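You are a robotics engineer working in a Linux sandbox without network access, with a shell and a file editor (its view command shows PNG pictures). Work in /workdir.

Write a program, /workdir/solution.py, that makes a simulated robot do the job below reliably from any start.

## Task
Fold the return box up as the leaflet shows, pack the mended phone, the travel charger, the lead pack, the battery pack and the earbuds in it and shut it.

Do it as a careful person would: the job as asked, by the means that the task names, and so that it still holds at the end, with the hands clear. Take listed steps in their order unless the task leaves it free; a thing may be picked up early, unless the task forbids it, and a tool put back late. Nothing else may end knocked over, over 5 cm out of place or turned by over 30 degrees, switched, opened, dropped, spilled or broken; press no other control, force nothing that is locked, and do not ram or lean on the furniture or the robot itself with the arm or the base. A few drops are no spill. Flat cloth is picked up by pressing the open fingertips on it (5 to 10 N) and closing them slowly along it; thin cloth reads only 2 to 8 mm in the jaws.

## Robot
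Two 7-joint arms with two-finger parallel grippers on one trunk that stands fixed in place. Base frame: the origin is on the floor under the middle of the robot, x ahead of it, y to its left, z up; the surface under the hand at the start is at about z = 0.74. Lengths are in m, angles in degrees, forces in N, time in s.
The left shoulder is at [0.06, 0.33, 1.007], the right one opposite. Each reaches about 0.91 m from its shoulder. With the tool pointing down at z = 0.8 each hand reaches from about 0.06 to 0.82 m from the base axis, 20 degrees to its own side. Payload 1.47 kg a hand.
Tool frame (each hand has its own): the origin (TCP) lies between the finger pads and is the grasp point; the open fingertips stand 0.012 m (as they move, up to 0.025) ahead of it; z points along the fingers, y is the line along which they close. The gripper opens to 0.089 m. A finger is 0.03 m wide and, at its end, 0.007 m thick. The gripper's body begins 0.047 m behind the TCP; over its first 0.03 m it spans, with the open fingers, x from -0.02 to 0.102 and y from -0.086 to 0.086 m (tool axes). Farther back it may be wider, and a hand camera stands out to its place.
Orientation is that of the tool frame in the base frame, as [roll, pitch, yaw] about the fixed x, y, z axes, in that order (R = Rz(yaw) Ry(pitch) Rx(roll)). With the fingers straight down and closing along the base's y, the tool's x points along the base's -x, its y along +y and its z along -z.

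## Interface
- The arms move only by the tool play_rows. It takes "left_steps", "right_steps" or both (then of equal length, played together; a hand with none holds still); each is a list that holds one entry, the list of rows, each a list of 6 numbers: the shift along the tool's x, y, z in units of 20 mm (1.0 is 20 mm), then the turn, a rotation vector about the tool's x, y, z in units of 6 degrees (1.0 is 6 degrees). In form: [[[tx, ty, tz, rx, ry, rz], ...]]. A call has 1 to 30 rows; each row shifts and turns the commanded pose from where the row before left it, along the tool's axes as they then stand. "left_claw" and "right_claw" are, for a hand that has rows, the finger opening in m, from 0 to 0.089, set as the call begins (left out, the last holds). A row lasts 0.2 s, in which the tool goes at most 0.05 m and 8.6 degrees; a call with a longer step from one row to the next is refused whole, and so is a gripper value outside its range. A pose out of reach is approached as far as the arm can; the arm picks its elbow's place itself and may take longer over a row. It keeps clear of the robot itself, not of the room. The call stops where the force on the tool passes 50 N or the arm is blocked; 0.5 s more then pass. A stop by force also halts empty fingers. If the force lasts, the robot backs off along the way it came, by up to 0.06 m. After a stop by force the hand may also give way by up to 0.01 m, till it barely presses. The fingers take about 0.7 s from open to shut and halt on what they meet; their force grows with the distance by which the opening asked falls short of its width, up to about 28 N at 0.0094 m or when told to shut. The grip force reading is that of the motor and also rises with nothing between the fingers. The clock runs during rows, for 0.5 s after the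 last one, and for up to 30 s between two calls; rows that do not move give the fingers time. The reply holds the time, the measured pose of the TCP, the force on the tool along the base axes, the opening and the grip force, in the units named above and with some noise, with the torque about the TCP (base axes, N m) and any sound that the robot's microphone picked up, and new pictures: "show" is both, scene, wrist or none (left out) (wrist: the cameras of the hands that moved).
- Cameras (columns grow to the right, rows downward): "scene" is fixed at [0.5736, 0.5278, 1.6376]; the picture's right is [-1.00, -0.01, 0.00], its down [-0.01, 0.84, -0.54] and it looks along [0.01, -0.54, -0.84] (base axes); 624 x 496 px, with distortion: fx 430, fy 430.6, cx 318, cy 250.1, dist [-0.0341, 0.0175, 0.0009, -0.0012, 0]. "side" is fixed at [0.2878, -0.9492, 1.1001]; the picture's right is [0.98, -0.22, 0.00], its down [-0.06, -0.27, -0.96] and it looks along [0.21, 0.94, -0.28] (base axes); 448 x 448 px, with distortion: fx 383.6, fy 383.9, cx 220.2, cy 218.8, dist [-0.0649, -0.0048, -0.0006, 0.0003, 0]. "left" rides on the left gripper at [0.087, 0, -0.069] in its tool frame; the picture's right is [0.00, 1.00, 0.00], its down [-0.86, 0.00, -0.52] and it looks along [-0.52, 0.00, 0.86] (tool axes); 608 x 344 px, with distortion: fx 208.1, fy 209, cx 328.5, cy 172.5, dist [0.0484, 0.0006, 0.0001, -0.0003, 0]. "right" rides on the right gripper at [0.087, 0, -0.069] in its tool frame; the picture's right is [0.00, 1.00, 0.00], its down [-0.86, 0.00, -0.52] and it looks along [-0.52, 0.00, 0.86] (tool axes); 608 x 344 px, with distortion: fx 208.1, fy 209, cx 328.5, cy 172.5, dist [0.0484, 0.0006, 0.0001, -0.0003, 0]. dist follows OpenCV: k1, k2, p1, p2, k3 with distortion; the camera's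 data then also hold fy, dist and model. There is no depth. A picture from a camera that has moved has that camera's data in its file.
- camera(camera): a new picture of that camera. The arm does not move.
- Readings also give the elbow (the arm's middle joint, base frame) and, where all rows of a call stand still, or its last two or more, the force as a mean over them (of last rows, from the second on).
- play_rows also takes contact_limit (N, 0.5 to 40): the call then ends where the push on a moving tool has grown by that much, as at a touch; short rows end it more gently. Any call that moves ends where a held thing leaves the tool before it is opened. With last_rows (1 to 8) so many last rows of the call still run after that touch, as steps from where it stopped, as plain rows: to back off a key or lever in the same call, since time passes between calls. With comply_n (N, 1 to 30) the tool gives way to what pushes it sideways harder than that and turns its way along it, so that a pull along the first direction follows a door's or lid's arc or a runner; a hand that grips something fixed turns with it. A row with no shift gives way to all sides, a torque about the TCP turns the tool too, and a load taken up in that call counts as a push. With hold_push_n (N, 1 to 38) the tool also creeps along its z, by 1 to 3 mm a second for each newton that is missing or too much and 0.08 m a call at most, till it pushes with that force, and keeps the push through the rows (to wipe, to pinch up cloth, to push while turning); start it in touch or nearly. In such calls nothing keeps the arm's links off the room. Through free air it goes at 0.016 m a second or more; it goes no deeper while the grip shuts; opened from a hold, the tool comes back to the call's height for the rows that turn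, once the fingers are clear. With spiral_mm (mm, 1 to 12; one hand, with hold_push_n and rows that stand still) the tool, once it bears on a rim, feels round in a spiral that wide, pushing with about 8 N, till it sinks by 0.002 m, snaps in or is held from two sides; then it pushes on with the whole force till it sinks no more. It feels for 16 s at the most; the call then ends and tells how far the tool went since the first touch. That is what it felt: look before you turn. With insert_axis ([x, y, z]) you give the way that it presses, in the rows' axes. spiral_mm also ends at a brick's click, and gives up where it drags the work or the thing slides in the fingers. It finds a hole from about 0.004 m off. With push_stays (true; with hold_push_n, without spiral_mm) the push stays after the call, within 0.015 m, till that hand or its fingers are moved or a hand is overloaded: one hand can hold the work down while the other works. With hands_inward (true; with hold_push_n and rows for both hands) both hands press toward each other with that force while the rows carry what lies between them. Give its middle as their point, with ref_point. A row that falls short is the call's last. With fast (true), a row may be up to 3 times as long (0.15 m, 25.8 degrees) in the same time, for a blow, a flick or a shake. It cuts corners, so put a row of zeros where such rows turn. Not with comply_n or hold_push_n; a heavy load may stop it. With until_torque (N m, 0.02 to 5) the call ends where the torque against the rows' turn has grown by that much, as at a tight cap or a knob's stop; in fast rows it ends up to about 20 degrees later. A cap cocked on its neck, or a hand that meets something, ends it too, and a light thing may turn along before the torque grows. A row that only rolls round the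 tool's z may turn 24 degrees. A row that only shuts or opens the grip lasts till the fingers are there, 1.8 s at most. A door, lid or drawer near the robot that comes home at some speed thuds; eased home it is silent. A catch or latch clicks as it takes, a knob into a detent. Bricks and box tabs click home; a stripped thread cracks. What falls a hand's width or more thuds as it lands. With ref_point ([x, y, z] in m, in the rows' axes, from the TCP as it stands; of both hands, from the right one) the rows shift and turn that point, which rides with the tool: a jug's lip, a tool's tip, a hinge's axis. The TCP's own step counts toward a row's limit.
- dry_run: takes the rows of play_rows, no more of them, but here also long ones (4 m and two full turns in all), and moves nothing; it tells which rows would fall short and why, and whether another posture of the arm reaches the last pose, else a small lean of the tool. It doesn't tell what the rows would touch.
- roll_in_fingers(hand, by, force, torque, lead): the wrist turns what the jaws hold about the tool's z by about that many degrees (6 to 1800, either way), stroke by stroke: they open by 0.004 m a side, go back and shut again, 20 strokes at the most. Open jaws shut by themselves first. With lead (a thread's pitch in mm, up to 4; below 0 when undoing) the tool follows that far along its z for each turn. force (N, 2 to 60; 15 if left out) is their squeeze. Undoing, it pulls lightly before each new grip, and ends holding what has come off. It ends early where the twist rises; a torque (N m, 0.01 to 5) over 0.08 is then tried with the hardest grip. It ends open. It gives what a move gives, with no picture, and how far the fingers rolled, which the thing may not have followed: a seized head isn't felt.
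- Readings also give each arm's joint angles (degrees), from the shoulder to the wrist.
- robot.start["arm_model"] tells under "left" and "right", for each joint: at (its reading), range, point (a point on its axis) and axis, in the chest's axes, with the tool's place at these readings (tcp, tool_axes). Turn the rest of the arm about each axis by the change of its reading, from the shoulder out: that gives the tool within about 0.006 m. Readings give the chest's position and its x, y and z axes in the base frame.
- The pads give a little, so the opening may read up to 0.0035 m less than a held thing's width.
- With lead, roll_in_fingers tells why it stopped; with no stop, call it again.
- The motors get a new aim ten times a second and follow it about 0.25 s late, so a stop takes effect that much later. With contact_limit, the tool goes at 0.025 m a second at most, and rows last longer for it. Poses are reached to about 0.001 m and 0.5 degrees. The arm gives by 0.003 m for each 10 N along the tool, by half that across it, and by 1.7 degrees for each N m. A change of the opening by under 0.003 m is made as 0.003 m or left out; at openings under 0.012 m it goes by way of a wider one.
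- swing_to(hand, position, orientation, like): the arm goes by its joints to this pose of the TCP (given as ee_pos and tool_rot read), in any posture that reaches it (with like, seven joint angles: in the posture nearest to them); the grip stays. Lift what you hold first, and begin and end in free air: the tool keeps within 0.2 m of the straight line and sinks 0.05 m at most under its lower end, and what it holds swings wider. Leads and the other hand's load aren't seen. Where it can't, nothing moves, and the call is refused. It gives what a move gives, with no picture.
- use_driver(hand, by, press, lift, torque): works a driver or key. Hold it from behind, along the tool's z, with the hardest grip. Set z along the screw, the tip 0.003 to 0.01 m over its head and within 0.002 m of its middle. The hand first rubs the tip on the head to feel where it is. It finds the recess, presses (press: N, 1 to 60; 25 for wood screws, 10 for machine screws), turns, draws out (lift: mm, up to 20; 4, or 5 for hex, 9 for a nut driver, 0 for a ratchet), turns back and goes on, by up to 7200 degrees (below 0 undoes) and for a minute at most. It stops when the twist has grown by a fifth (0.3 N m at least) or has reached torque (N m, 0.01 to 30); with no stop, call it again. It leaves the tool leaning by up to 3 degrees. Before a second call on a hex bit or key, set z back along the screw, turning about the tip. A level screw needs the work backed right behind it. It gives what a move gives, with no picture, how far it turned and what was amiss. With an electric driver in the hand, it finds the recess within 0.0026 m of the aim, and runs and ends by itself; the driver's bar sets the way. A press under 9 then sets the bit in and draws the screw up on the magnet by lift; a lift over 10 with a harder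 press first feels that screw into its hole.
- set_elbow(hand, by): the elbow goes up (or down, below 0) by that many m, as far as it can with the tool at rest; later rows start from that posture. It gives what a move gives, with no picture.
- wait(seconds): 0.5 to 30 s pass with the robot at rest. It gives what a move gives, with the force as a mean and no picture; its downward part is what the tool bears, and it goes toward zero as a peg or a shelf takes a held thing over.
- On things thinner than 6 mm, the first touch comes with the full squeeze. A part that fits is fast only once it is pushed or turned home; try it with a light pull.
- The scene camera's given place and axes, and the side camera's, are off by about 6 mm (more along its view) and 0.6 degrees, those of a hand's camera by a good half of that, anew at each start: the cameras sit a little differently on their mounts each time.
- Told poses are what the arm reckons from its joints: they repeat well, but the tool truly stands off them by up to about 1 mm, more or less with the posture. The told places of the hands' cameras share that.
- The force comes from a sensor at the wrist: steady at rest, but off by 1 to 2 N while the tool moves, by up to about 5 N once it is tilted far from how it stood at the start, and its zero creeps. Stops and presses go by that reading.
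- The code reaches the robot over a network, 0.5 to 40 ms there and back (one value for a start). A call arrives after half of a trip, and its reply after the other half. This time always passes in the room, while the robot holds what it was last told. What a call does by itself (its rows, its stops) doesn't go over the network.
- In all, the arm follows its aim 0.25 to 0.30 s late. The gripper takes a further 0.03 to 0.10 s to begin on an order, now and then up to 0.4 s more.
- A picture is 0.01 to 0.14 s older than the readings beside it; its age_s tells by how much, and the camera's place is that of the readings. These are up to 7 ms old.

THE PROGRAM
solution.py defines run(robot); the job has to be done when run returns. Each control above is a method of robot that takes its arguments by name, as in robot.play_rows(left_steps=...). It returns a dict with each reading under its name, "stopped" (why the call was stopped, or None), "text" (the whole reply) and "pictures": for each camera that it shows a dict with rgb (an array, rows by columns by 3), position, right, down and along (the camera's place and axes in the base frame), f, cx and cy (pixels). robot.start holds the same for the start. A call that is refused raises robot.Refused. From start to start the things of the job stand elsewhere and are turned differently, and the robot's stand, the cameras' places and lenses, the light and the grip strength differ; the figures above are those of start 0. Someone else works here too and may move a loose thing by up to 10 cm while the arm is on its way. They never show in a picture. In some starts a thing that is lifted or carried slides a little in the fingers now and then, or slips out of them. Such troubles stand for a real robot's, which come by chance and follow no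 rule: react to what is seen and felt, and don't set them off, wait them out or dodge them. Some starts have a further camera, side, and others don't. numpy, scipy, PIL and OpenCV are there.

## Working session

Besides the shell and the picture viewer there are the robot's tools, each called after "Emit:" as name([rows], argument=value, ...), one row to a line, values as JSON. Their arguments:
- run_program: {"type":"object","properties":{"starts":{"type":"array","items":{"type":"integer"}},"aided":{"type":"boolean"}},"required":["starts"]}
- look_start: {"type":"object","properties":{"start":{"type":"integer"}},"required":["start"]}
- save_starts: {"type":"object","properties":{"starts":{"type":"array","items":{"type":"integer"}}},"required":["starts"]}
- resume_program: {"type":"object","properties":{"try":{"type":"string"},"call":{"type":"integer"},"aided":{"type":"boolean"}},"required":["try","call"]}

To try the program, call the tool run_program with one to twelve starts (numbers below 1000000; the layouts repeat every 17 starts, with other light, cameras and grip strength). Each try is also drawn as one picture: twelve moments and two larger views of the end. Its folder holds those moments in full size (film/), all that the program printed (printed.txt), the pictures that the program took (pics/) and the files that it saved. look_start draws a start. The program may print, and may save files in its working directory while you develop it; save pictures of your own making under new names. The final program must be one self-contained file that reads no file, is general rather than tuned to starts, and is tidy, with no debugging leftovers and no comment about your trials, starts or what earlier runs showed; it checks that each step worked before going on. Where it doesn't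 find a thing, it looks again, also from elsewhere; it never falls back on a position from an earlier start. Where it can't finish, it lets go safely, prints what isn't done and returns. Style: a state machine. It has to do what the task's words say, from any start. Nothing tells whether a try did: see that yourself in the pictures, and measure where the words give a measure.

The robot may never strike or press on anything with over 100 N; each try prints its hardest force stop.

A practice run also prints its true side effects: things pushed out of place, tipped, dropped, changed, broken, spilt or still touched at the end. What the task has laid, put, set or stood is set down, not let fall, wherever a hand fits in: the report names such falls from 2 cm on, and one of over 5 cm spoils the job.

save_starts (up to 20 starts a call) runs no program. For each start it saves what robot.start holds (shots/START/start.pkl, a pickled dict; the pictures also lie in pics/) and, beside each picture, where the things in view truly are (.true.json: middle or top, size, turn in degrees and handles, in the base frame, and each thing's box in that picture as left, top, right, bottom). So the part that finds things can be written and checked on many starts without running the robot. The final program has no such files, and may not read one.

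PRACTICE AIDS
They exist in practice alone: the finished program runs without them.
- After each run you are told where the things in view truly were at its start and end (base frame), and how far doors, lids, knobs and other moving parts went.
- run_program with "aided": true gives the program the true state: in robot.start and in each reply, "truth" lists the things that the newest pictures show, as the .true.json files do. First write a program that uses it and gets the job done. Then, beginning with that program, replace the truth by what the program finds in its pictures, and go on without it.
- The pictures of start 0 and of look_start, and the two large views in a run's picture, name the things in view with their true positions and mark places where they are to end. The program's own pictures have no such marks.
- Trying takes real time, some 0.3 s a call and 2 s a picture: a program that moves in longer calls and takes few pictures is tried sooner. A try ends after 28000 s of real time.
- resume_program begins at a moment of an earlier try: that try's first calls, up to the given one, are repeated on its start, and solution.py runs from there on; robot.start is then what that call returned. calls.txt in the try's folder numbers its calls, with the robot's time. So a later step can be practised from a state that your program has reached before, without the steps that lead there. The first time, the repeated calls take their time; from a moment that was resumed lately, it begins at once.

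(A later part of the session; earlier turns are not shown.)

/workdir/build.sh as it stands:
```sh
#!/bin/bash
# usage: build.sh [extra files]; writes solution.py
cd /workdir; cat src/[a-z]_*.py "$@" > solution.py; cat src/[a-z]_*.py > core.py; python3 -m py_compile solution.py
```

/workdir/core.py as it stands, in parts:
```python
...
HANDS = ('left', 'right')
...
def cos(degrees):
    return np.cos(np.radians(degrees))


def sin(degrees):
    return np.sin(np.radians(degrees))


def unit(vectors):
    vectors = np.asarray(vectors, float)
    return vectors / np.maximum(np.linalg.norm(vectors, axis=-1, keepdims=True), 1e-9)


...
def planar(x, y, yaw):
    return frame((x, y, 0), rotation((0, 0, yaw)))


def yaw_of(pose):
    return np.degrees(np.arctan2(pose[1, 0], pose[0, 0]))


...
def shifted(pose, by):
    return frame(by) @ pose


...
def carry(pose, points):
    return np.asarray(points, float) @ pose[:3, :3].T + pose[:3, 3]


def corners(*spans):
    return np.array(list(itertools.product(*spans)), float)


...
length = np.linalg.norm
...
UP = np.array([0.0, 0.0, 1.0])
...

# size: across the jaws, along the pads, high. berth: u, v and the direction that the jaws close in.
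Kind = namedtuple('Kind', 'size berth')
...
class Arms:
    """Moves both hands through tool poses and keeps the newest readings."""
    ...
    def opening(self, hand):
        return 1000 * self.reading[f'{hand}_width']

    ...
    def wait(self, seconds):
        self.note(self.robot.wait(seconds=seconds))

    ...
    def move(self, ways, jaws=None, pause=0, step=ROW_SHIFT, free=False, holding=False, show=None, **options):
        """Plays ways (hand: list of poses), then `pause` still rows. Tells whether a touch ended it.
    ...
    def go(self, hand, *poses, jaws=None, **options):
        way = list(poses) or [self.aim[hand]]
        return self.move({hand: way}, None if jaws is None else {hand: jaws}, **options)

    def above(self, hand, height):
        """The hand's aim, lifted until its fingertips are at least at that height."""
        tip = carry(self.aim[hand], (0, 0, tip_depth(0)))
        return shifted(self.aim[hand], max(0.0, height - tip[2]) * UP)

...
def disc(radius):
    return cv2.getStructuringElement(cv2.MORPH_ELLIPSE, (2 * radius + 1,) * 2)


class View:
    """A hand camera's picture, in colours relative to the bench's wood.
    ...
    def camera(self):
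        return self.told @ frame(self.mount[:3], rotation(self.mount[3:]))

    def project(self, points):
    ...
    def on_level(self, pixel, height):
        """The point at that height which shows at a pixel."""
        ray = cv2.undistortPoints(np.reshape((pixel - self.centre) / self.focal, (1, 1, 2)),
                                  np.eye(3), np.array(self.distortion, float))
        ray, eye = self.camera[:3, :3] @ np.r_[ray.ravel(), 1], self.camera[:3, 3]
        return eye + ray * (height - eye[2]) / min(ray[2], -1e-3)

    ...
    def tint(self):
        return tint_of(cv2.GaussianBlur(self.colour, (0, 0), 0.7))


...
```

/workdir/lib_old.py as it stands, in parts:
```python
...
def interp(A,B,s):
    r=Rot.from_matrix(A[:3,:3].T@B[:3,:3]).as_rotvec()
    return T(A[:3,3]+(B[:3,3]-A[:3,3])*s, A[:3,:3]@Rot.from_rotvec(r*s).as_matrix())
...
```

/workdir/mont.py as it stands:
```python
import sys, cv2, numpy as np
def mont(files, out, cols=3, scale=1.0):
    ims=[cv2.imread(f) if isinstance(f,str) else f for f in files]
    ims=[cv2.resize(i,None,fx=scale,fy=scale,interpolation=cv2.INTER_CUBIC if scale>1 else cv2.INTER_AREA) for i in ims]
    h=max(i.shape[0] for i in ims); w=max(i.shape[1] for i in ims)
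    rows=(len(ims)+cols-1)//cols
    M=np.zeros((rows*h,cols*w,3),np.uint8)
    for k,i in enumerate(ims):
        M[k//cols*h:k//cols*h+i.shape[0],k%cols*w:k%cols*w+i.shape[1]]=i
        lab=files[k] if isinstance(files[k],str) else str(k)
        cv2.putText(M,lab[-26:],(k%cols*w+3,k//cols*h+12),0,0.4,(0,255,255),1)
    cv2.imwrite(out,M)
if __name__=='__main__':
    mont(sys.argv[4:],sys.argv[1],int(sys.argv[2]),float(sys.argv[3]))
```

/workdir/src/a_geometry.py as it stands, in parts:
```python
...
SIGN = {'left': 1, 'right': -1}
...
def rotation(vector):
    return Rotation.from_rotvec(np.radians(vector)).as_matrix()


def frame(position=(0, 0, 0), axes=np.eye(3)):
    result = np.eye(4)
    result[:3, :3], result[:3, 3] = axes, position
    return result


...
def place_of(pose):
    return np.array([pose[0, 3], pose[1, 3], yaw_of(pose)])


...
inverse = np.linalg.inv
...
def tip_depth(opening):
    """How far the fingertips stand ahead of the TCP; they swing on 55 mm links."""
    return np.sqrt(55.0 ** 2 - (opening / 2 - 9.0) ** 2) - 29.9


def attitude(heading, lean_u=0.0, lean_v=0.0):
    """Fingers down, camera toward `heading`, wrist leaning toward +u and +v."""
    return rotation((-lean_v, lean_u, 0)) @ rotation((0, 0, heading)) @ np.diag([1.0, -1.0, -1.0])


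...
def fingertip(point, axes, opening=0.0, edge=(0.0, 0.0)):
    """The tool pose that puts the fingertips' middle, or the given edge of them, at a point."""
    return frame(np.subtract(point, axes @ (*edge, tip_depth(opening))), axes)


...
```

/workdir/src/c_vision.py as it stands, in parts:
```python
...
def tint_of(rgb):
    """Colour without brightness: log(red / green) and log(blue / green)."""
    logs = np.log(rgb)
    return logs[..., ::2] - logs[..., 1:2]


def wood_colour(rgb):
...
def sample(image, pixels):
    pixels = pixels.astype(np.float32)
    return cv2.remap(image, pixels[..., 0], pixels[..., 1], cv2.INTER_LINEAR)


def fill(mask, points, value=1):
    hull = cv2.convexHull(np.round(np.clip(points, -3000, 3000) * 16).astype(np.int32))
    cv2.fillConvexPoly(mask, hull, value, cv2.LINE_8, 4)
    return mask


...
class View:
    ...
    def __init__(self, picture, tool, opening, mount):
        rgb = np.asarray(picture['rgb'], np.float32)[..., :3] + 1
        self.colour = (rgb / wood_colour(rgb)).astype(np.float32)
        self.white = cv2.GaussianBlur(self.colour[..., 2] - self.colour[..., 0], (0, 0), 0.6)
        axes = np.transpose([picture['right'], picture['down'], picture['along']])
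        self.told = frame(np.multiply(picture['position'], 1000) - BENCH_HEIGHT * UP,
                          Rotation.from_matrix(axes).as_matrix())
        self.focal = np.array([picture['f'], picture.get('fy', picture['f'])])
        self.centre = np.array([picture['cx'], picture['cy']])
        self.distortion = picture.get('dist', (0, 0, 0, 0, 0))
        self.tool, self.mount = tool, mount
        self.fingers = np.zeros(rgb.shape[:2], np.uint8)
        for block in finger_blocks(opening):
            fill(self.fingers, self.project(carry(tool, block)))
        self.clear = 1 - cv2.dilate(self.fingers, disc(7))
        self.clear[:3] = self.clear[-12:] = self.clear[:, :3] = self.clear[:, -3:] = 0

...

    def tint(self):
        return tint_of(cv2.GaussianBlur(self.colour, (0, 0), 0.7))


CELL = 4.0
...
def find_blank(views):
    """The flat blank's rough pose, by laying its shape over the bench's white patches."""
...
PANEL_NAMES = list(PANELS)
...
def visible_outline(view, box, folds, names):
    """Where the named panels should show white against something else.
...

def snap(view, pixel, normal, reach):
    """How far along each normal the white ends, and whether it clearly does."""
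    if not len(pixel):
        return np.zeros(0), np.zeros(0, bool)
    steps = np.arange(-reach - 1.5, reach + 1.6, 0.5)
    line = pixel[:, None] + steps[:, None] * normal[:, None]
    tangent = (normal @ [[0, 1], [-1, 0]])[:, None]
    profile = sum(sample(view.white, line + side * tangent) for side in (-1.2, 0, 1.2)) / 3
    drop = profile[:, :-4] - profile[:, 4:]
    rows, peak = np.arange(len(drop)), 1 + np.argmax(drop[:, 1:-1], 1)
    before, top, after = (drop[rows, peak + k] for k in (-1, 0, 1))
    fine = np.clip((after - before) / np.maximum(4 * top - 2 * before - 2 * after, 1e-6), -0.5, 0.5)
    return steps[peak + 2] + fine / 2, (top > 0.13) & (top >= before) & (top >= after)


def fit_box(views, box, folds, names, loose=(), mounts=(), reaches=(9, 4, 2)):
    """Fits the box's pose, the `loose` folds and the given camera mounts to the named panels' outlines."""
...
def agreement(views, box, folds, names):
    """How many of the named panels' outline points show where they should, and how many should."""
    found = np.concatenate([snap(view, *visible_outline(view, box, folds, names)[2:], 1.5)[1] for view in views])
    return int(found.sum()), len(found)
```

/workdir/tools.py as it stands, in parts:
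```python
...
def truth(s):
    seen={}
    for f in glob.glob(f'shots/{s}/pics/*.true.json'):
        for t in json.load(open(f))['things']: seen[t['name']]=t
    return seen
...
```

```bash
cd /workdir && python3 - <<'EOF'
s=open('src/a_geometry.py').read()
i=s.index('# size: across the jaws')
s=s[:i]+'''# size: between the jaws, along the pads, high. rounding: of the corners, seen from above.
# berth: its u and v in the box and the direction in which the jaws close on it there.
Kind = namedtuple('Kind', 'size rounding berth')
THINGS = {
    'mended phone': Kind((44, 98, 16), 7, (24, 0, 0)),
    'travel charger': Kind((42, 36, 23), 3, (-23, 31, 90)),
    'earbuds': Kind((48, 38, 22), 7, (-23.5, -29, 90)),
    'lead pack': Kind((68, 38, 20), 1, (3, -78, 0)),
    'battery pack': Kind((58, 40, 17), 1, (2, 77.5, 0)),
}


def hull_of(name):
    """Points that span a thing's shape, about the middle of its underside."""
    (width, depth, height), rounding, _ = THINGS[name]
    angles = np.r_[0:360:90][:, None] + np.linspace(0.01, 89.99, 4)
    ring = np.stack([cos(angles), sin(angles)], -1).reshape(-1, 2)
    ring = np.sign(ring) * (width / 2 - rounding, depth / 2 - rounding) + ring * rounding
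    return np.array([(*point, z) for z in (0, height) for point in ring])
'''
open('src/a_geometry.py','w').write(s)
EOF
cat > src/d_things.py <<'EOF'


# ---------------------------------------------------------------- seeing the things

Sighting = namedtuple('Sighting', 'pose error share distance')
COMPASS = np.stack([cos(np.r_[0:360:7.5]), sin(np.r_[0:360:7.5])])


def stain(view, name):
    """The pixels that have a thing's colour."""
    red, blue = np.moveaxis(view.tint(), -1, 0)
    bright = cv2.GaussianBlur(view.colour[..., 1], (0, 0), 0.7)
    return {
        'mended phone': (blue - red > 0.88) & (blue > 0.5),
        'travel charger': (bright < 0.62) & (blue > 0.2) & (blue - red < 0.88) & (red > -0.5),
        'earbuds': (red > -0.03) & (blue > 0.27),
        'lead pack': (red > 0.14) & (blue < -0.15),
        'battery pack': (red < -0.5) & (blue < 0.45),
    }[name].astype(np.uint8) * view.clear


def patches(view, name):
    """Each patch of a thing's colour: its middle, how far it extends in each direction, and
    the directions in which the fingers or the picture's rim do not cut it short."""
    mask = cv2.morphologyEx(stain(view, name), cv2.MORPH_OPEN, np.ones((2, 2), np.uint8), anchor=(0, 0))
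    mask = cv2.morphologyEx(np.roll(mask, (1, 1), (0, 1)) & stain(view, name) | mask, cv2.MORPH_CLOSE, disc(1))
    open_view = cv2.erode(view.clear, disc(2))
    for contour in cv2.findContours(mask, cv2.RETR_EXTERNAL, cv2.CHAIN_APPROX_NONE)[0]:
        points = contour[:, 0]
        if len(points) > 24:
            extents = points @ COMPASS
            farthest = points[np.argmax(extents, 0)]
            yield points.mean(0), extents.max(0) + 0.3, open_view[farthest[:, 1], farthest[:, 0]] > 0


def fit_patch(view, name, patch, pose_at, starts, stiffness):
    """Fits a thing's silhouette to a patch. `pose_at` makes its pose from the values that are fitted."""
    _, extents, free = patch
    hull = hull_of(name)

    def misfit(values):
        excess = (view.project(carry(pose_at(values), hull)) @ COMPASS).max(0) - extents
        return np.r_[np.where(free, excess, np.minimum(excess, 0)), (values - start) * stiffness]

    start = min(np.array(starts, float), key=lambda values: length(
        (view.project(carry(pose_at(values), hull)) @ COMPASS).max(0)[free] - extents[free]))
    fit = least_squares(misfit, start, loss='soft_l1', x_scale='jac', max_nfev=20, ftol=1e-4)
    pose = pose_at(fit.x)
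    distance = length(pose[:3, 3] - view.camera[:3, 3])
    error = length(fit.fun[:len(free)]) / np.sqrt(max(free.sum(), 1)) * distance / view.focal[0]
    return Sighting(pose, error, free.mean(), distance)


def sightings(view, name, level_at):
    """Whatever in a picture has the colour and shape of a thing that lies flat."""
    size = THINGS[name].size
    for patch in patches(view, name):
        middle, extents, free = patch
        spot = view.on_level(middle, size[2] * 0.7)
        level = level_at(spot)
        if level is None or free.mean() < 0.5:
            continue
        widths = np.add(*np.split(extents, 2)) * ((spot - view.camera[:3, 3]) @ view.camera[:3, 2]) / view.focal[0]
        if not 0.5 < widths.max() / length(size) < 2:
            continue
        sighting = fit_patch(view, name, patch, lambda values: shifted(planar(*values), level * UP),
                             [(*spot[:2], yaw) for yaw in range(0, 180, 15)], 0.002)
        if sighting.error < 1.2 + sighting.distance / 200:
            yield sighting
EOF
python3 - <<'EOF'
s=open('/workdir/src/d_things.py').read()
a=s.index("    mask = cv2.morphologyEx(stain(view, name), cv2.MORPH_OPEN"); b=s.index("    open_view")
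s=s[:a]+"    mask = cv2.morphologyEx(cv2.medianBlur(stain(view, name), 3), cv2.MORPH_CLOSE, disc(1))\n"+s[b:]
open('/workdir/src/d_things.py','w').write(s)
EOF
./build.sh; cat > t2.py <<'EOF'
from core import *
import pickle,time, tools
np.set_printoptions(precision=1,suppress=True)
class R: pass
for s in range(17):
    r=R(); r.start=pickle.load(open(f'shots/{s}/start.pkl','rb')); a=Arms(r)
    t0=time.time(); tr=tools.truth(s)
    views=[View(r.start['pictures'][h],a.pose(h),a.opening(h),np.zeros(6)) for h in HANDS]
    o=''
    for n in THINGS:
        o+=f' |{n[0]}'
        for v in views:
            for g in sightings(v,n,lambda p:0 if 200<p[0]<900 and abs(p[1])<600 else None):
                d=g.pose[:2,3]-np.array(tr[n]['centre'][:2])*1000
                o+=f" ({length(d):.0f},{(yaw_of(g.pose)-tr[n]['yaw']+90)%180-90:.0f},e{g.error:.1f})"
    print(s,o,f'{time.time()-t0:.1f}')
EOF
python3 t2.py
```

```text
0  |m |t |e (6,-3,e2.8) |l (5,-2,e1.6) |b (5,-2,e3.1) 0.2
1  |m |t |e (2,-0,e2.1) |l (2,1,e1.6) |b (4,-0,e3.0) 0.1
2  |m (332,20,e1.7) |t |e (4,8,e2.9) |l (8,1,e0.9) |b (6,0,e2.4) 0.2
3  |m (366,-63,e1.9) |t |e (4,2,e3.4) |l (2,0,e1.7) (4,-1,e1.4) |b 0.2
4  |m |t |e (6,1,e3.3) (3,2,e2.8) |l |b (5,-0,e2.0) 0.2
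5  |m (354,-2,e2.4) |t |e (8,0,e3.3) |l (3,-1,e1.4) (5,0,e0.9) |b (8,-0,e2.4) 0.2
6  |m |t |e (4,-0,e2.3) |l (3,1,e1.7) |b (3,-2,e2.8) 0.2
7  |m |t |e (6,-1,e2.5) |l (2,0,e0.9) |b (5,-1,e2.5) 0.1
8  |m |t |e (3,2,e2.5) |l (10,-0,e1.2) (2,-1,e1.4) |b 0.1
9  |m |t |e (1,-2,e2.3) |l (1,-1,e0.8) |b (3,0,e3.5) (3,-1,e2.4) 0.1
10  |m (4,-0,e2.6) |t (420,-63,e4.2) |e (5,3,e2.6) |l (7,1,e1.0) |b (5,-0,e2.2) 0.1
11  |m |t |e |l (2,-0,e2.4) (4,0,e1.4) |b (2,-4,e3.7) (4,-0,e2.8) 0.1
12  |m (298,-36,e1.0) |t |e (6,-2,e2.6) |l (4,3,e2.3) |b (4,1,e2.7) 0.2
13  |m |t |e (765,-53,e3.3) (2,-3,e2.1) |l (15,-6,e3.4) (1,1,e1.3) |b (2,-0,e3.0) 0.2
14  |m |t |e (3,-0,e1.6) |l (6,2,e1.5) |b (4,0,e2.1) 0.1
15  |m (309,-74,e1.8) |t |e (2,-1,e2.6) |l (3,1,e1.4) (1,1,e1.0) |b 0.1
16  |m (318,63,e1.1) |t |e (6,1,e2.8) |l (7,-1,e0.9) |b (6,-1,e2.4) 0.1
```

```bash
cd /workdir && cat > t3.py <<'EOF'
from core import *
import pickle,time, tools
from mont import mont
class R: pass
ims=[]
for s in (0,2,5,8,11,14):
    r=R(); r.start=pickle.load(open(f'shots/{s}/start.pkl','rb')); a=Arms(r); tr=tools.truth(s)
    row=[]
    for n in THINGS:
        h='left' if n[0] in 'mt' else 'right'
        v=View(r.start['pictures'][h],a.pose(h),a.opening(h),np.zeros(6))
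        c=v.project(np.array(tr[n]['centre'])*1000-[0,0,740]).round().astype(int)
        im=r.start['pictures'][h]['rgb'][...,::-1]; m=stain(v,n)
        cr=lambda I:cv2.resize(np.pad(I,[(45,45),(45,45)]+[(0,0)]*(I.ndim-2))[c[1]+5:c[1]+85,c[0]+5:c[0]+85],None,fx=2,fy=2,interpolation=cv2.INTER_NEAREST)
        if c[1]<-5: row+=[np.zeros((160,320,3),np.uint8)]; continue
        row+=[np.c_['1',cr(im),cr(np.dstack([m*255]*3))]]
    ims.append(np.concatenate(row,1))
cv2.imwrite('v/m.png',np.concatenate(ims,0))
EOF
python3 t3.py
```

```text
(no output)
```

View /workdir/v/m.png

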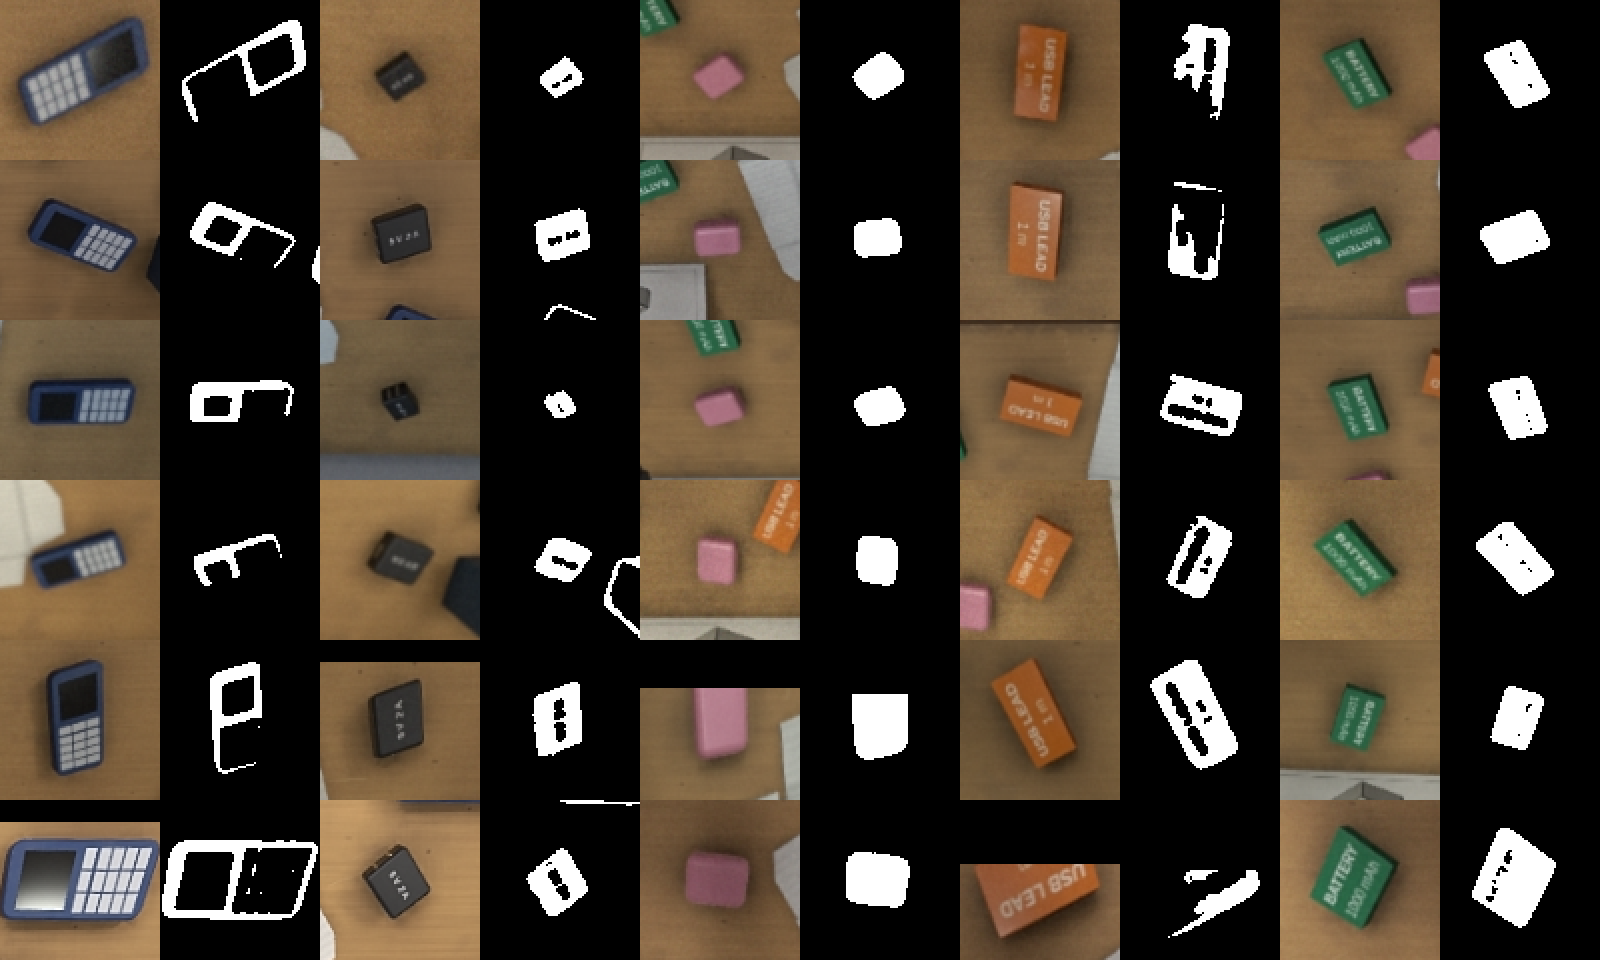

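```bash
cd /workdir && python3 - <<'EOF'
s=open('src/c_vision.py').read()
s=s.replace('''def snap(view, pixel, normal, reach):
    """How far along each normal the white ends, and whether it clearly does."""''','''def snap(image, pixel, normal, reach):
    """How far along each normal the image falls most steeply, and whether it clearly does."""''')
s=s.replace("sum(sample(view.white, line + side","sum(sample(image, line + side")
s=s.replace("snap(view, pixel, normal, reach)\n","snap(view.white, pixel, normal, reach)\n")
s=s.replace("    found = np.concatenate([snap(view, *visible_outline(view, box, folds, names)[2:], 1.5)[1] for view in views])","    found = np.concatenate([snap(view.white, *visible_outline(view, box, folds, names)[2:], 1.5)[1]\n                            for view in views])")
s=s.replace('''        self.white = cv2.GaussianBlur(self.colour[..., 2] - self.colour[..., 0], (0, 0), 0.6)
''','''        self.colour = cv2.GaussianBlur(self.colour, (0, 0), 0.6)
        self.white = self.colour[..., 2] - self.colour[..., 0]
        self.red, self.blue = np.moveaxis(tint_of(self.colour), -1, 0)
''')
s=s.replace('''        self.colour = (rgb / wood_colour(rgb)).astype(np.float32)
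        self.colour = cv2.GaussianBlur(self.colour, (0, 0), 0.6)
''','''        self.colour = cv2.GaussianBlur((rgb / wood_colour(rgb)).astype(np.float32), (0, 0), 0.6)
''')
s=s.replace('''
    def tint(self):
        return tint_of(cv2.GaussianBlur(self.colour, (0, 0), 0.7))
''','')
open('src/c_vision.py','w').write(s)
EOF
cat > src/d_things.py <<'EOF'


# ---------------------------------------------------------------- seeing the things

Sighting = namedtuple('Sighting', 'pose support share')

# Mixes of red, green and blue in which a thing stands out from both the wood and the card.
CONTRASTS = {
    'mended phone': (-0.8, 0.0, 0.2),
    'travel charger': (-0.8, 0.0, 0.0),
    'earbuds': (1.1, -1.6, 0.55),
    'lead pack': (2.0, -2.0, 0.0),
    'battery pack': (-1.0, 0.3, 0.0),
}


def stain(view, name):
    """The pixels that have a thing's colour."""
    red, blue, bright = view.red, view.blue, view.colour[..., 1]
    return {
        'mended phone': (blue - red > 0.8) & (blue > 0.45) & (bright < 1.3),
        'travel charger': (bright < 0.7) & (blue > 0.17) & (blue - red < 0.85) & (red > -0.5),
        'earbuds': (red > -0.03) & (blue > 0.25),
        'lead pack': (red > 0.1) & (blue < 0.15),
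        'battery pack': (red < -0.5) & (blue < 0.45),
    }[name].astype(np.uint8) * view.clear


def silhouette(view, name, pose):
    """Points on a thing's outline in the picture: in its own frame, as pixels, and their normals."""
    hull = hull_of(name)
    pixels = view.project(carry(pose, hull))
    order = cv2.convexHull(pixels.astype(np.float32), returnPoints=False).ravel()
    order = np.r_[order, order[0]]
    run = np.r_[0, np.cumsum(length(np.diff(pixels[order], axis=0), axis=1))]
    stations = np.linspace(0, run[-1], 64, endpoint=False)
    points, ahead = (np.stack([np.interp(stations + lead, run, axis) for axis in hull[order].T], 1)
                     for lead in (0, 0.1))
    pixel, ahead = view.project(carry(pose, [points, ahead]))
    normal = unit((ahead - pixel) @ [[0, 1], [-1, 0]])
    return points, pixel, normal * np.sign(np.sum(normal * (pixel - pixel.mean(0)), 1, keepdims=True))


def fit_thing(view, name, pose_at, start, stiffness, reaches=(5, 3, 2)):
    """Fits a thing's outline to the picture's edges. `pose_at` makes its pose from the fitted values."""
    image = view.colour @ np.float32(CONTRASTS[name])
    values = start = np.array(start, float)
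    for reach in (*reaches, None):
        points, pixel, normal = silhouette(view, name, pose_at(values))
        offset, found = snap(image, pixel, normal, reach or 2)
        shown = sample(view.clear, pixel[None])[0] > 0
        found &= shown
        if reach is None:
            return Sighting(pose_at(values), found.sum() / max(shown.sum(), 1), shown.mean())
        target = (pixel + offset[:, None] * normal)[found]

        def misfit(change):
            pixels = view.project(carry(pose_at(start + change), points[found]))
            return np.r_[np.sum((pixels - target) * normal[found], 1), change * stiffness]

        values = start + least_squares(misfit, values - start, loss='cauchy', f_scale=reach / 3,
                                       x_scale='jac', max_nfev=10, ftol=1e-3).x


def best_match(view, name, spot):
    """The place and yaw near a spot at which a thing's outline parts the picture most sharply."""
    image = view.colour @ np.float32(CONTRASTS[name])
    height = THINGS[name].size[2] / 2
    middle = view.project(spot + height * UP)
    scale = view.focal[0] / length(spot - view.camera[:3, 3])
    shifts = corners(*[np.linspace(-1, 1, 21) * scale * max(THINGS[name].size) * 0.3] * 2)
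    best = -np.inf, None
    for yaw in range(0, 180, 10):
        _, pixel, normal = silhouette(view, name, shifted(planar(0, 0, yaw), spot))
        pixel, normal = pixel[::2] + shifts[:, None], normal[::2] * max(1.5, 2.5 * scale)
        drop = np.clip(sample(image, pixel - normal) - sample(image, pixel + normal), -0.3, 0.3)
        scores = np.where(sample(view.clear, pixel) > 0, drop, 0.08).mean(1)
        if scores.max() > best[0]:
            best = scores.max(), (*view.on_level(middle + shifts[scores.argmax()], spot[2] + height)[:2], yaw)
    return best[1]


def sightings(view, name, level_at):
    """Whatever in a picture has the colour and shape of a thing that lies flat on the bench or the card."""
    size, coloured = THINGS[name].size, stain(view, name)
    plain = (abs(view.red + 0.1) < 0.27) & (view.blue < 0.55) & (view.colour[..., 1] > 0.4) & (coloured == 0)
    _, _, boxes, middles = cv2.connectedComponentsWithStats(
        cv2.morphologyEx(cv2.medianBlur(coloured, 3), cv2.MORPH_CLOSE, disc(3)))
    for (_, _, wide, high, area), middle in zip(boxes[1:], middles[1:]):
        spot = view.on_level(middle, size[2] * 0.7)
        level, scale = level_at(spot), view.focal[0] / ((spot - view.camera[:3, 3]) @ view.camera[:3, 2])
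        if level is None or area < 0.08 * size[0] * size[1] * scale ** 2 or max(wide, high) > 2 * length(size) * scale:
            continue
        sighting = fit_thing(view, name, lambda values: shifted(planar(*values), level * UP),
                             best_match(view, name, np.r_[spot[:2], level]), 0.01)
        if sighting.support < 0.6 or sighting.share < 0.55:
            continue
        inside = fill(np.zeros_like(coloured), view.project(carry(sighting.pose, hull_of(name))))
        ring = (cv2.dilate(inside, disc(6)) - cv2.dilate(inside, disc(3))) & view.clear
        if coloured[inside & view.clear > 0].mean() > 0.1 and plain[ring > 0].mean() > 0.6:
            yield sighting
EOF
./build.sh; sed -i 's/e{g.error:.1f}/s{g.support:.2f}/' t2.py; python3 t2.py
```

```text
0  |m (5,0,s1.00) |t (196,78,s0.70) (3,-3,s1.00) (6,6,s0.94) |e (9,-7,s0.61) |l (6,0,s0.98) (5,-0,s1.00) |b (6,-1,s0.97) (6,-0,s1.00) 0.9
1  |m (3,-0,s0.95) |t (1,5,s1.00) (425,60,s0.70) (6,-3,s0.81) |e (2,-14,s0.64) |l (2,0,s1.00) |b (1,-0,s1.00) (3,0,s1.00) 0.4
2  |m (4,0,s1.00) (1,-0,s0.94) |t (6,1,s1.00) (86,-38,s0.92) (125,51,s0.70) (3,-2,s1.00) (88,52,s0.97) |e (3,0,s0.67) |l (8,1,s1.00) (7,0,s1.00) |b (6,-0,s1.00) (6,-1,s1.00) 0.9
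3  |m (3,1,s1.00) (4,3,s1.00) |t (159,-66,s0.77) (2,-1,s1.00) (165,-73,s0.81) (9,6,s0.89) |e |l (2,-1,s1.00) (5,-1,s1.00) |b (2,1,s1.00) (4,1,s1.00) 1.1
4  |m (4,-0,s1.00) |t (129,44,s0.81) (5,-0,s1.00) (6,0,s0.73) |e |l (3,0,s0.91) |b (5,-0,s0.84) (4,0,s1.00) 0.4
5  |m (2,-1,s1.00) (6,-1,s1.00) |t (255,63,s0.94) (255,62,s0.94) (3,-2,s1.00) (250,-28,s0.86) |e (4,5,s0.61) |l (2,-0,s1.00) (6,-0,s1.00) |b (3,0,s1.00) (7,1,s1.00) 1.5
6  |m (4,0,s1.00) (2,2,s1.00) |t (5,-1,s1.00) (145,9,s0.97) (153,16,s0.61) (150,-75,s0.92) |e (4,-13,s0.64) |l (224,-7,s0.75) (3,-0,s1.00) (2,-0,s1.00) |b (2,0,s1.00) (3,-0,s1.00) 1.2
7  |m (3,0,s1.00) |t (1,1,s1.00) (8,-8,s0.97) |e (8,3,s0.73) |l (2,-1,s1.00) |b (4,-1,s1.00) 0.7
8  |m (3,-1,s0.95) (1,-1,s0.97) |t (4,-2,s1.00) (192,45,s0.89) (4,2,s0.91) (191,38,s0.92) |e (4,9,s0.67) |l (10,-0,s1.00) (3,-0,s1.00) |b (3,0,s1.00) 0.4
9  |m (3,-0,s1.00) |t (165,-72,s0.61) (157,-73,s0.84) (3,6,s0.97) (1,-6,s0.81) |e (7,-1,s0.67) |l (1,-0,s1.00) |b (3,1,s0.71) 0.4
10  |m (4,-0,s1.00) |t (231,24,s0.73) (425,-79,s0.78) (7,1,s0.98) (10,15,s0.84) |e (4,13,s0.66) |l (7,-0,s1.00) |b (6,-0,s1.00) 0.4
11  |m (6,1,s1.00) |t (5,0,s1.00) (115,1,s0.94) |e (4,-1,s0.62) (4,-2,s0.95) |l (2,-1,s0.98) (4,-1,s1.00) |b (0,-0,s1.00) (5,-1,s1.00) 0.4
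12  |m (1,0,s1.00) |t (123,-10,s0.77) (1,-6,s1.00) (1,3,s1.00) |e (11,-3,s0.66) (3,-7,s0.64) |l (4,-0,s0.98) (3,-0,s1.00) |b (5,2,s1.00) (4,1,s1.00) 0.8
13  |m (270,50,s0.73) (3,-0,s0.95) |t (207,-40,s0.70) (224,-39,s0.97) (2,7,s0.86) (4,-7,s0.98) |e (2,-20,s0.66) |l (16,3,s0.97) (2,-1,s1.00) |b (3,-0,s0.98) 0.8
14  |m (6,0,s1.00) |t (84,50,s0.65) (4,2,s1.00) |e (4,-8,s0.89) |l (6,1,s1.00) |b (4,0,s1.00) 0.5
15  |m (2,1,s1.00) |t (163,-6,s0.69) (1,3,s1.00) (174,-83,s0.70) |e (4,3,s0.72) |l (4,0,s0.98) (2,0,s1.00) |b (5,-1,s1.00) (2,-1,s1.00) 0.8
16  |m (0,-0,s1.00) (5,-2,s1.00) |t (175,30,s0.83) (125,27,s0.98) (1,5,s1.00) (125,-63,s0.86) (5,-2,s1.00) |e (3,-0,s0.61) |l (7,-0,s1.00) |b (2,0,s1.00) (6,-0,s1.00) 0.9
```

```bash
cd /workdir && cat > t3.py <<'EOF'
from core import *
import pickle,time, tools
class R: pass
ims=[]
for s in (0,2,3,4,8,11,14):
    r=R(); r.start=pickle.load(open(f'shots/{s}/start.pkl','rb')); a=Arms(r); tr=tools.truth(s)
    n='earbuds'; h='right' if s!=11 else 'left'
    v=View(r.start['pictures'][h],a.pose(h),a.opening(h),np.zeros(6))
    P=planar(*np.array(tr[n]['centre'][:2])*1000,tr[n]['yaw'])
    g=fit_thing(v,n,lambda x:planar(*x),best_match(v,n,P[:3,3]),0.01)
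    c=v.project(P[:3,3]+[0,0,10]).round().astype(int)
    im=r.start['pictures'][h]['rgb'][...,::-1]; m=np.clip((v.colour@np.float32(CONTRASTS[n]))*200+60,0,255).astype(np.uint8)
    cr=lambda I:cv2.resize(np.pad(I,[(45,45),(45,45),(0,0)])[c[1]+23:c[1]+67,c[0]+23:c[0]+67],None,fx=5,fy=5,interpolation=cv2.INTER_NEAREST)
    A,B=cr(im),cr(np.dstack([m]*3))
    for p in silhouette(v,n,g.pose)[1]:
        for I in (A,B): cv2.circle(I,tuple(((p-c+22.5)*5).astype(int)),1,(0,255,0))
    ims.append(np.concatenate([A,B],0))
cv2.imwrite('v/m.png',np.concatenate(ims,1))
EOF
python3 t3.py
```

```text
(no output)
```

View /workdir/v/m.png

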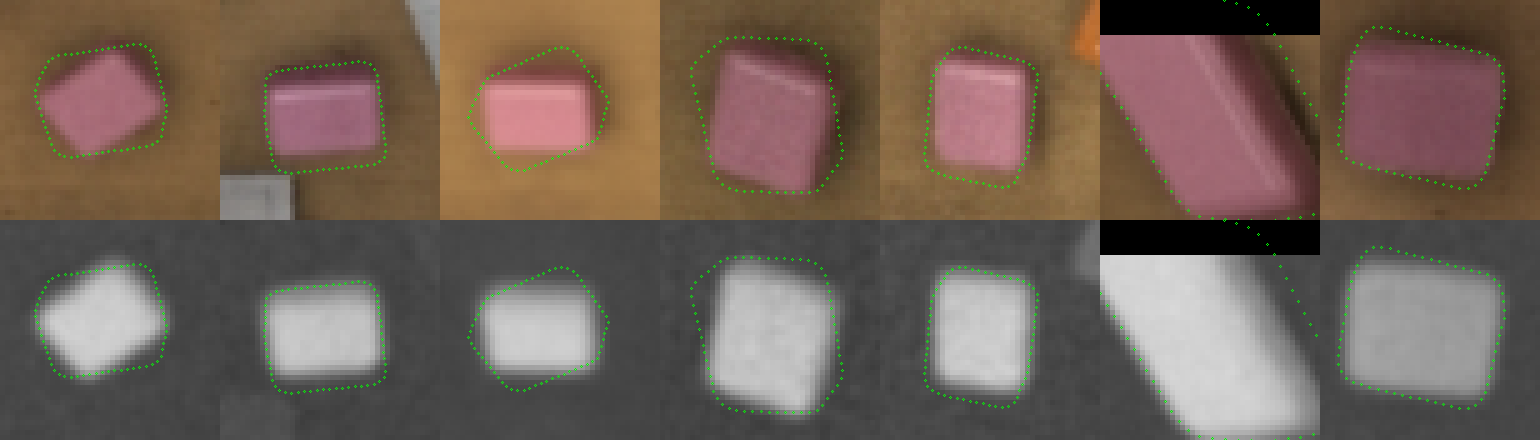

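```bash
cd /workdir && python3 - <<'EOF'
s=open('src/a_geometry.py').read()
i=s.index('# size: between the jaws')
s=s[:i]+'''# size: between the jaws, along the pads, high. rounding: of the upright edges and of the others.
# berth: its u and v in the box and the direction in which the jaws close on it there.
Kind = namedtuple('Kind', 'size rounding berth')
THINGS = {
    'mended phone': Kind((44, 98, 16), (7, 1), (24, 0, 0)),
    'travel charger': Kind((42, 36, 23), (3, 2), (-23, 31, 90)),
    'earbuds': Kind((48, 38, 22), (6, 6), (-23.5, -29, 90)),
    'lead pack': Kind((68, 38, 20), (0.5, 0.5), (3, -78, 0)),
    'battery pack': Kind((58, 40, 17), (0.5, 0.5), (2, 77.5, 0)),
}


def hull_of(kind):
    """Points that span a thing's shape, about the middle of its underside."""
    (width, depth, height), (corner, bevel) = kind.size, kind.rounding
    angles = np.r_[0:360:90][:, None] + np.linspace(0.01, 89.99, 4)
    ring = np.stack([cos(angles), sin(angles)], -1).reshape(-1, 2)
    centres = np.sign(ring) * (width / 2 - corner, depth / 2 - corner)
    return np.array([(*point, height / 2 + end * (height / 2 - bevel * (1 - sin(slope))))
                     for end in (-1, 1) for slope in (0, 35, 70)
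                     for point in centres + ring * (corner - bevel * (1 - cos(slope)))])


HULLS = {name: hull_of(kind) for name, kind in THINGS.items()}
'''
open('src/a_geometry.py','w').write(s)
s=open('src/d_things.py').read()
a=s.index('# Mixes of'); b=s.index('def stain')
s=s[:a]+'''
def contrast(view, name):
    """An image in which a thing is brighter than both the wood and the card."""
    if name == 'earbuds':
        return 1.1 * view.red + 0.7 * view.blue
    return view.colour @ np.float32({'mended phone': (-0.8, 0, 0.2), 'travel charger': (-0.8, 0, 0),
                                     'lead pack': (2, -2, 0), 'battery pack': (-1, 0.3, 0)}[name])


'''+s[b:]
s=s.replace("view.colour @ np.float32(CONTRASTS[name])","contrast(view, name)").replace("hull_of(name)","HULLS[name]")
s=s.replace("""        if coloured[inside & view.clear > 0].mean() > 0.1 and plain[ring > 0].mean() > 0.6:
            yield sighting""","""        rim = (cv2.dilate(inside, disc(3)) - cv2.erode(inside, disc(1))) & view.clear
        is_screen = name == 'travel charger' and stain(view, 'mended phone')[rim > 0].mean() > 0.15
        if coloured[inside & view.clear > 0].mean() > 0.1 and plain[ring > 0].mean() > 0.6 and not is_screen:
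            yield sighting""")
open('src/d_things.py','w').write(s)
EOF
./build.sh; python3 t2.py
cat > dbg.py <<'EOF'


# ================================================================ practice recorder (not part of the program)
import inspect, pickle, builtins, traceback
np.set_printoptions(precision=1, suppress=True, linewidth=200)
def say(*a):
    with open('log.txt', 'a') as f: builtins.print(*a, file=f)
def print(*a):
    say('PRINT', *a); builtins.print(*a)
class Recorder:
    def __init__(s, robot):
        s.r = robot; s.Refused = robot.Refused; s.start = robot.start; s.calls = []; s.truth = {}; s.fresh = set(); s.last = {}
        s.keep('start', {}, robot.start)
    def box(s):
        b = s.truth.get('return box')
        if not b: return None
        return planar(b['centre'][0] * 1000, b['centre'][1] * 1000, (b['yaw'] + 180) % 180 - 90)
    def thing(s, n):
        t = s.truth[n]; return frame((t['centre'][0] * 1000, t['centre'][1] * 1000, (t['centre'][2] - t['size'][2] / 2) * 1000 - 740), rotation((0, 0, t['yaw'])))
    def keep(s, name, args, o):
        s.last.update(o); tr = o.get('truth')
        if tr:
            if isinstance(tr, dict): tr = tr.get('things', tr)
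            s.fresh = {t['name'] for t in tr}; s.truth.update({t['name']: t for t in tr})
        c = dict(o)
        c['pictures'] = {k: {**p, 'rgb': cv2.imencode('.png', np.asarray(p['rgb']))[1]} for k, p in (o.get('pictures') or {}).items()}
        s.calls.append((name, args, c, dict(s.truth)))
    def state(s):
        ab = lambda k: ''.join(w[0] for w in k.split()[2:]).upper()
        B = s.box()
        if B is None: return ''
        return '| ' + ' '.join(f"{ab(k)}{t['now']:.0f}" for k, t in s.truth.items() if 'now' in t and abs(t['now']) > 0.5 and k in s.fresh) + ' B(%.0f,%.0f,%.0f)' % tuple(place_of(B))
    def __getattr__(s, name):
        def call(**args):
            st = [f for f in inspect.stack(0)[1:] if not isinstance(f.frame.f_locals.get('self'), Arms) and not f.function.startswith('<')]
            o = getattr(s.r, name)(**args); s.keep(name, args, o)
            job = next((f.frame.f_locals['self'] for f in st if isinstance(f.frame.f_locals.get('self'), Job)), None)
            B = getattr(job, 'box', None)
            if B is None: B = np.eye(4)
            msg = f"#{len(s.calls) - 1} {o['clock']:.0f}s {st[0].function}:{st[0].lineno}"
            for h in HANDS:
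                if name == 'play_rows' and h + '_steps' not in args: continue
                P = frame(np.array(s.last[h + '_ee_pos']) * 1000 - (0, 0, 740), Rotation.from_euler('xyz', s.last[h + '_tool_rot'], degrees=True).as_matrix())
                w = s.last[h + '_width'] * 1000; p = carry(inverse(B) @ P, (0, 0, tip_depth(w))); F = B[:3, :3].T @ s.last[h + '_force']
                msg += f" {h[0].upper()}({p[0]:.0f},{p[1]:.0f},{p[2]:.1f}) F({F[0]:.0f},{F[1]:.0f},{F[2]:.0f})" + (f" w{w:.1f}" if w > 1 else '')
            extra = [l[:140] for l in o['text'].split('\n') if l and not l.startswith(('clock', 'left_', 'right_', 'chest', 'left joints allow', 'right joints allow', 'picture'))]
            say(msg, *extra, s.state())
            return o
        return call
    def dump(s):
        pickle.dump(s.calls, open('calls.pkl', 'wb'))
_run = run
def run(robot):
    global REC
    REC = Recorder(robot)
    try: _run(REC)
    except Exception: say(traceback.format_exc())
    finally: REC.dump()
EOF
cat > exp/p1.py <<'EOF'


def lookout(hand):
    return fingertip((50, 120 * SIGN[hand], 190), attitude(0, -20))


class Job:
    def __init__(self, robot):
        self.arms = Arms(robot)
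        self.mounts = {hand: np.zeros(6) for hand in HANDS}

    def views(self, hands=HANDS):
        a = self.arms
        return [View(a.reading['pictures'][h], a.pose(h), a.opening(h), self.mounts[h]) for h in hands]

    def survey(self):
        views = self.views()
        self.box = find_blank(views)
        for u, v, z, heading, lean in ((-40, 120, 250, 135, (0, 0)), (30, 130, 130, 80, (0, 0)), (20, 125, 90, 0, (0, 0)), (50, 120, 190, 0, (-20, 0))):
            ways = {h: [self.box @ fingertip((u, v * s, z), attitude(-s * heading if heading > 100 else s * heading, *lean))] for h, s in SIGN.items()}
            if heading == 80:
                ways = {h: [self.box @ fingertip((20, 175 * s, 200), attitude(-s * 80))] for h, s in SIGN.items()}
            self.arms.move(ways, {h: 0 for h in HANDS}, pause=1, free=True, show='wrist')
            views += self.views()
        self.box, _ = fit_box(views, self.box, {}, PANEL_NAMES, mounts=list(self.mounts.values()))
        say('box', place_of(inverse(REC.box()) @ self.box), self.mounts, agreement(views, self.box, {}, PANEL_NAMES))

    def report(self, name, tag):
        say('  ', tag, name, place_of(REC.thing(name)), REC.truth[name]['centre'][2], 'tilt', REC.truth[name]['tilt'], name in REC.fresh)

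    def pack(self, name):
        a = self.arms; size = THINGS[name].size; w = size[0]
        P = REC.thing(name); hand = 'left' if P[1, 3] > self.box[1, 3] else 'right'
        self.report(name, 'first')
        for k in range(3):
            P = REC.thing(name)
            psi = yaw_of(P) + 90; mid = -SIGN[hand] * 110
            psi = (psi - mid + 90) % 180 - 90 + mid
            lean = 0
            G = lambda z: fingertip((*P[:2, 3], z), attitude(psi), w)
            a.go(hand, a.above(hand, 120 if k == 0 else 60), *([G(120)] if k == 0 else []), G(60), jaws=min(88, w + 20), pause=1, free=True, show='wrist')
            self.report(name, 'hover')
            if length(REC.thing(name)[:2, 3] - P[:2, 3]) < 3: break
        a.go(hand, G(size[2] + 8))
        if a.go(hand, G(5), contact_limit=6): say('touch')
        a.go(hand, jaws=0, pause=4)
        self.report(name, 'grip')
        u, v, d = THINGS[name].berth
        head = 0 if d == 90 else 90 * SIGN[hand]
        Q = lambda z: self.box @ fingertip((u, v, z), attitude(head), w)
        try:
            a.go(hand, G(65), pause=1, holding=True, show='wrist'); self.report(name, 'lift')
            a.go(hand, Q(65), pause=1, holding=True, show='wrist'); self.report(name, 'over')
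            a.go(hand, Q(16), holding=True)
            a.go(hand, Q(4), contact_limit=3, holding=True); self.report(name, 'down')
        except Slipped:
            say('SLIPPED'); a.wait(1); self.report(name, 'slipped')
        a.go(hand, jaws=w + 5, pause=2)
        a.go(hand, Q(70), pause=1, free=True, show='wrist'); self.report(name, 'set')
        say('    error', place_of(inverse(self.box) @ REC.thing(name)) - (u, v, d))
        a.go(hand, self.box @ fingertip((0, 200 * SIGN[hand], 190), attitude(0)))


def run(robot):
    job = Job(robot)
    job.survey()
    job.arms.move({h: [job.box @ fingertip((0, 200 * SIGN[h], 190), attitude(0))] for h in HANDS})
    for name in THINGS:
        try: job.pack(name)
        except Trouble as t:
            say('TROUBLE', t); job.arms.move({h: [job.arms.above(h, 150), job.box @ fingertip((0, 200 * SIGN[h], 190), attitude(0))] for h in HANDS}, {h: 80 for h in HANDS})
    job.arms.move({h: [job.box @ lookout(h)] for h in HANDS}, {h: 0 for h in HANDS}, pause=1, show='wrist')
EOF
./build.sh exp/p1.py dbg.py
```

```text
0  |m (5,0,s1.00) |t (5,-2,s1.00) (5,3,s1.00) |e (7,1,s1.00) (6,-0,s1.00) |l (6,0,s1.00) (5,-1,s1.00) |b (6,-1,s0.97) (6,-0,s1.00) 0.9
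1  |m (3,-0,s1.00) |t (1,2,s1.00) (426,60,s0.71) (4,-4,s1.00) |e (2,-1,s1.00) (2,0,s1.00) |l (2,0,s1.00) |b (1,-1,s1.00) (3,0,s1.00) 0.4
2  |m (4,0,s1.00) (2,-0,s0.92) |t (6,1,s1.00) (3,-2,s1.00) (88,52,s0.97) |e (6,1,s1.00) (4,-2,s1.00) |l (8,0,s1.00) (246,-54,s0.61) (7,-0,s1.00) |b (6,-0,s1.00) (6,-1,s1.00) 0.9
3  |m (3,1,s1.00) (4,2,s1.00) |t (1,-1,s1.00) (166,-73,s0.94) (6,5,s0.94) |e (3,4,s1.00) (4,2,s1.00) |l (2,-1,s1.00) (5,-0,s1.00) |b (2,1,s1.00) (4,1,s1.00) 1.1
4  |m (4,-0,s1.00) |t (129,44,s0.83) (4,-1,s1.00) (5,-1,s0.91) |e (2,-3,s1.00) (3,-0,s1.00) |l (3,0,s0.91) |b (4,-0,s0.84) (4,0,s0.98) 0.4
5  |m (1,-1,s1.00) (6,-1,s1.00) |t (2,-2,s1.00) |e (3,1,s1.00) (8,0,s1.00) |l (2,-0,s1.00) (6,-0,s1.00) |b (3,1,s1.00) (7,1,s1.00) 1.4
6  |m (5,0,s1.00) (1,1,s1.00) |t (5,-1,s1.00) (150,-79,s0.92) |e (3,1,s1.00) (4,0,s1.00) |l (224,-8,s0.72) (3,-0,s1.00) (2,-0,s1.00) |b (2,-0,s1.00) (3,-0,s1.00) 1.2
7  |m (3,0,s1.00) |t (2,1,s1.00) (8,-3,s1.00) |e (6,-2,s1.00) |l (2,-1,s1.00) |b (4,-1,s1.00) 0.7
8  |m (3,-1,s0.95) (1,-1,s0.97) |t (3,-1,s1.00) (3,1,s0.96) (191,41,s0.92) |e (12,-0,s1.00) (3,1,s1.00) |l (10,-0,s1.00) (3,-0,s1.00) |b (3,0,s1.00) 0.4
9  |m (4,-1,s1.00) |t (3,4,s1.00) (1,-5,s1.00) |e (2,0,s1.00) (1,-0,s1.00) |l (1,-0,s1.00) |b (3,1,s0.71) 0.3
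10  |m (4,-0,s1.00) |t (423,-61,s0.73) (6,0,s1.00) (10,-8,s1.00) |e (7,0,s1.00) (5,-0,s1.00) |l (7,-0,s1.00) |b (6,-0,s1.00) 0.4
11  |m (5,1,s1.00) |t (5,-0,s1.00) |e (1,-0,s1.00) (3,-1,s1.00) |l (2,-0,s0.98) (4,-1,s1.00) |b (0,0,s1.00) (5,-1,s1.00) 0.3
12  |m (1,-0,s1.00) |t (1,-3,s1.00) (0,1,s1.00) |e (5,1,s1.00) (6,-0,s1.00) |l (4,-0,s0.97) (3,-0,s1.00) |b (5,2,s1.00) (4,0,s1.00) 0.8
13  |m (269,49,s0.70) (3,-0,s0.98) |t (4,6,s1.00) (3,-4,s1.00) |e (13,-7,s0.91) (419,34,s0.61) (2,-1,s1.00) |l (16,1,s0.97) (2,-1,s1.00) |b (3,-0,s0.98) 0.7
14  |m (5,0,s1.00) |t (4,1,s0.98) |e (5,2,s1.00) (3,-0,s1.00) |l (6,0,s1.00) |b (4,0,s1.00) 0.4
15  |m (2,1,s1.00) |t (1,1,s1.00) (31,-9,s0.64) |e (4,-0,s1.00) (1,0,s1.00) |l (4,1,s0.98) (2,0,s1.00) |b (5,-1,s1.00) (2,-1,s1.00) 0.7
16  |m (0,-0,s1.00) (5,-1,s1.00) |t (175,29,s0.73) (1,2,s1.00) (6,-1,s1.00) |e (3,1,s1.00) (6,-2,s1.00) |l (7,-0,s1.00) |b (2,0,s1.00) (6,-0,s1.00) 0.8
```

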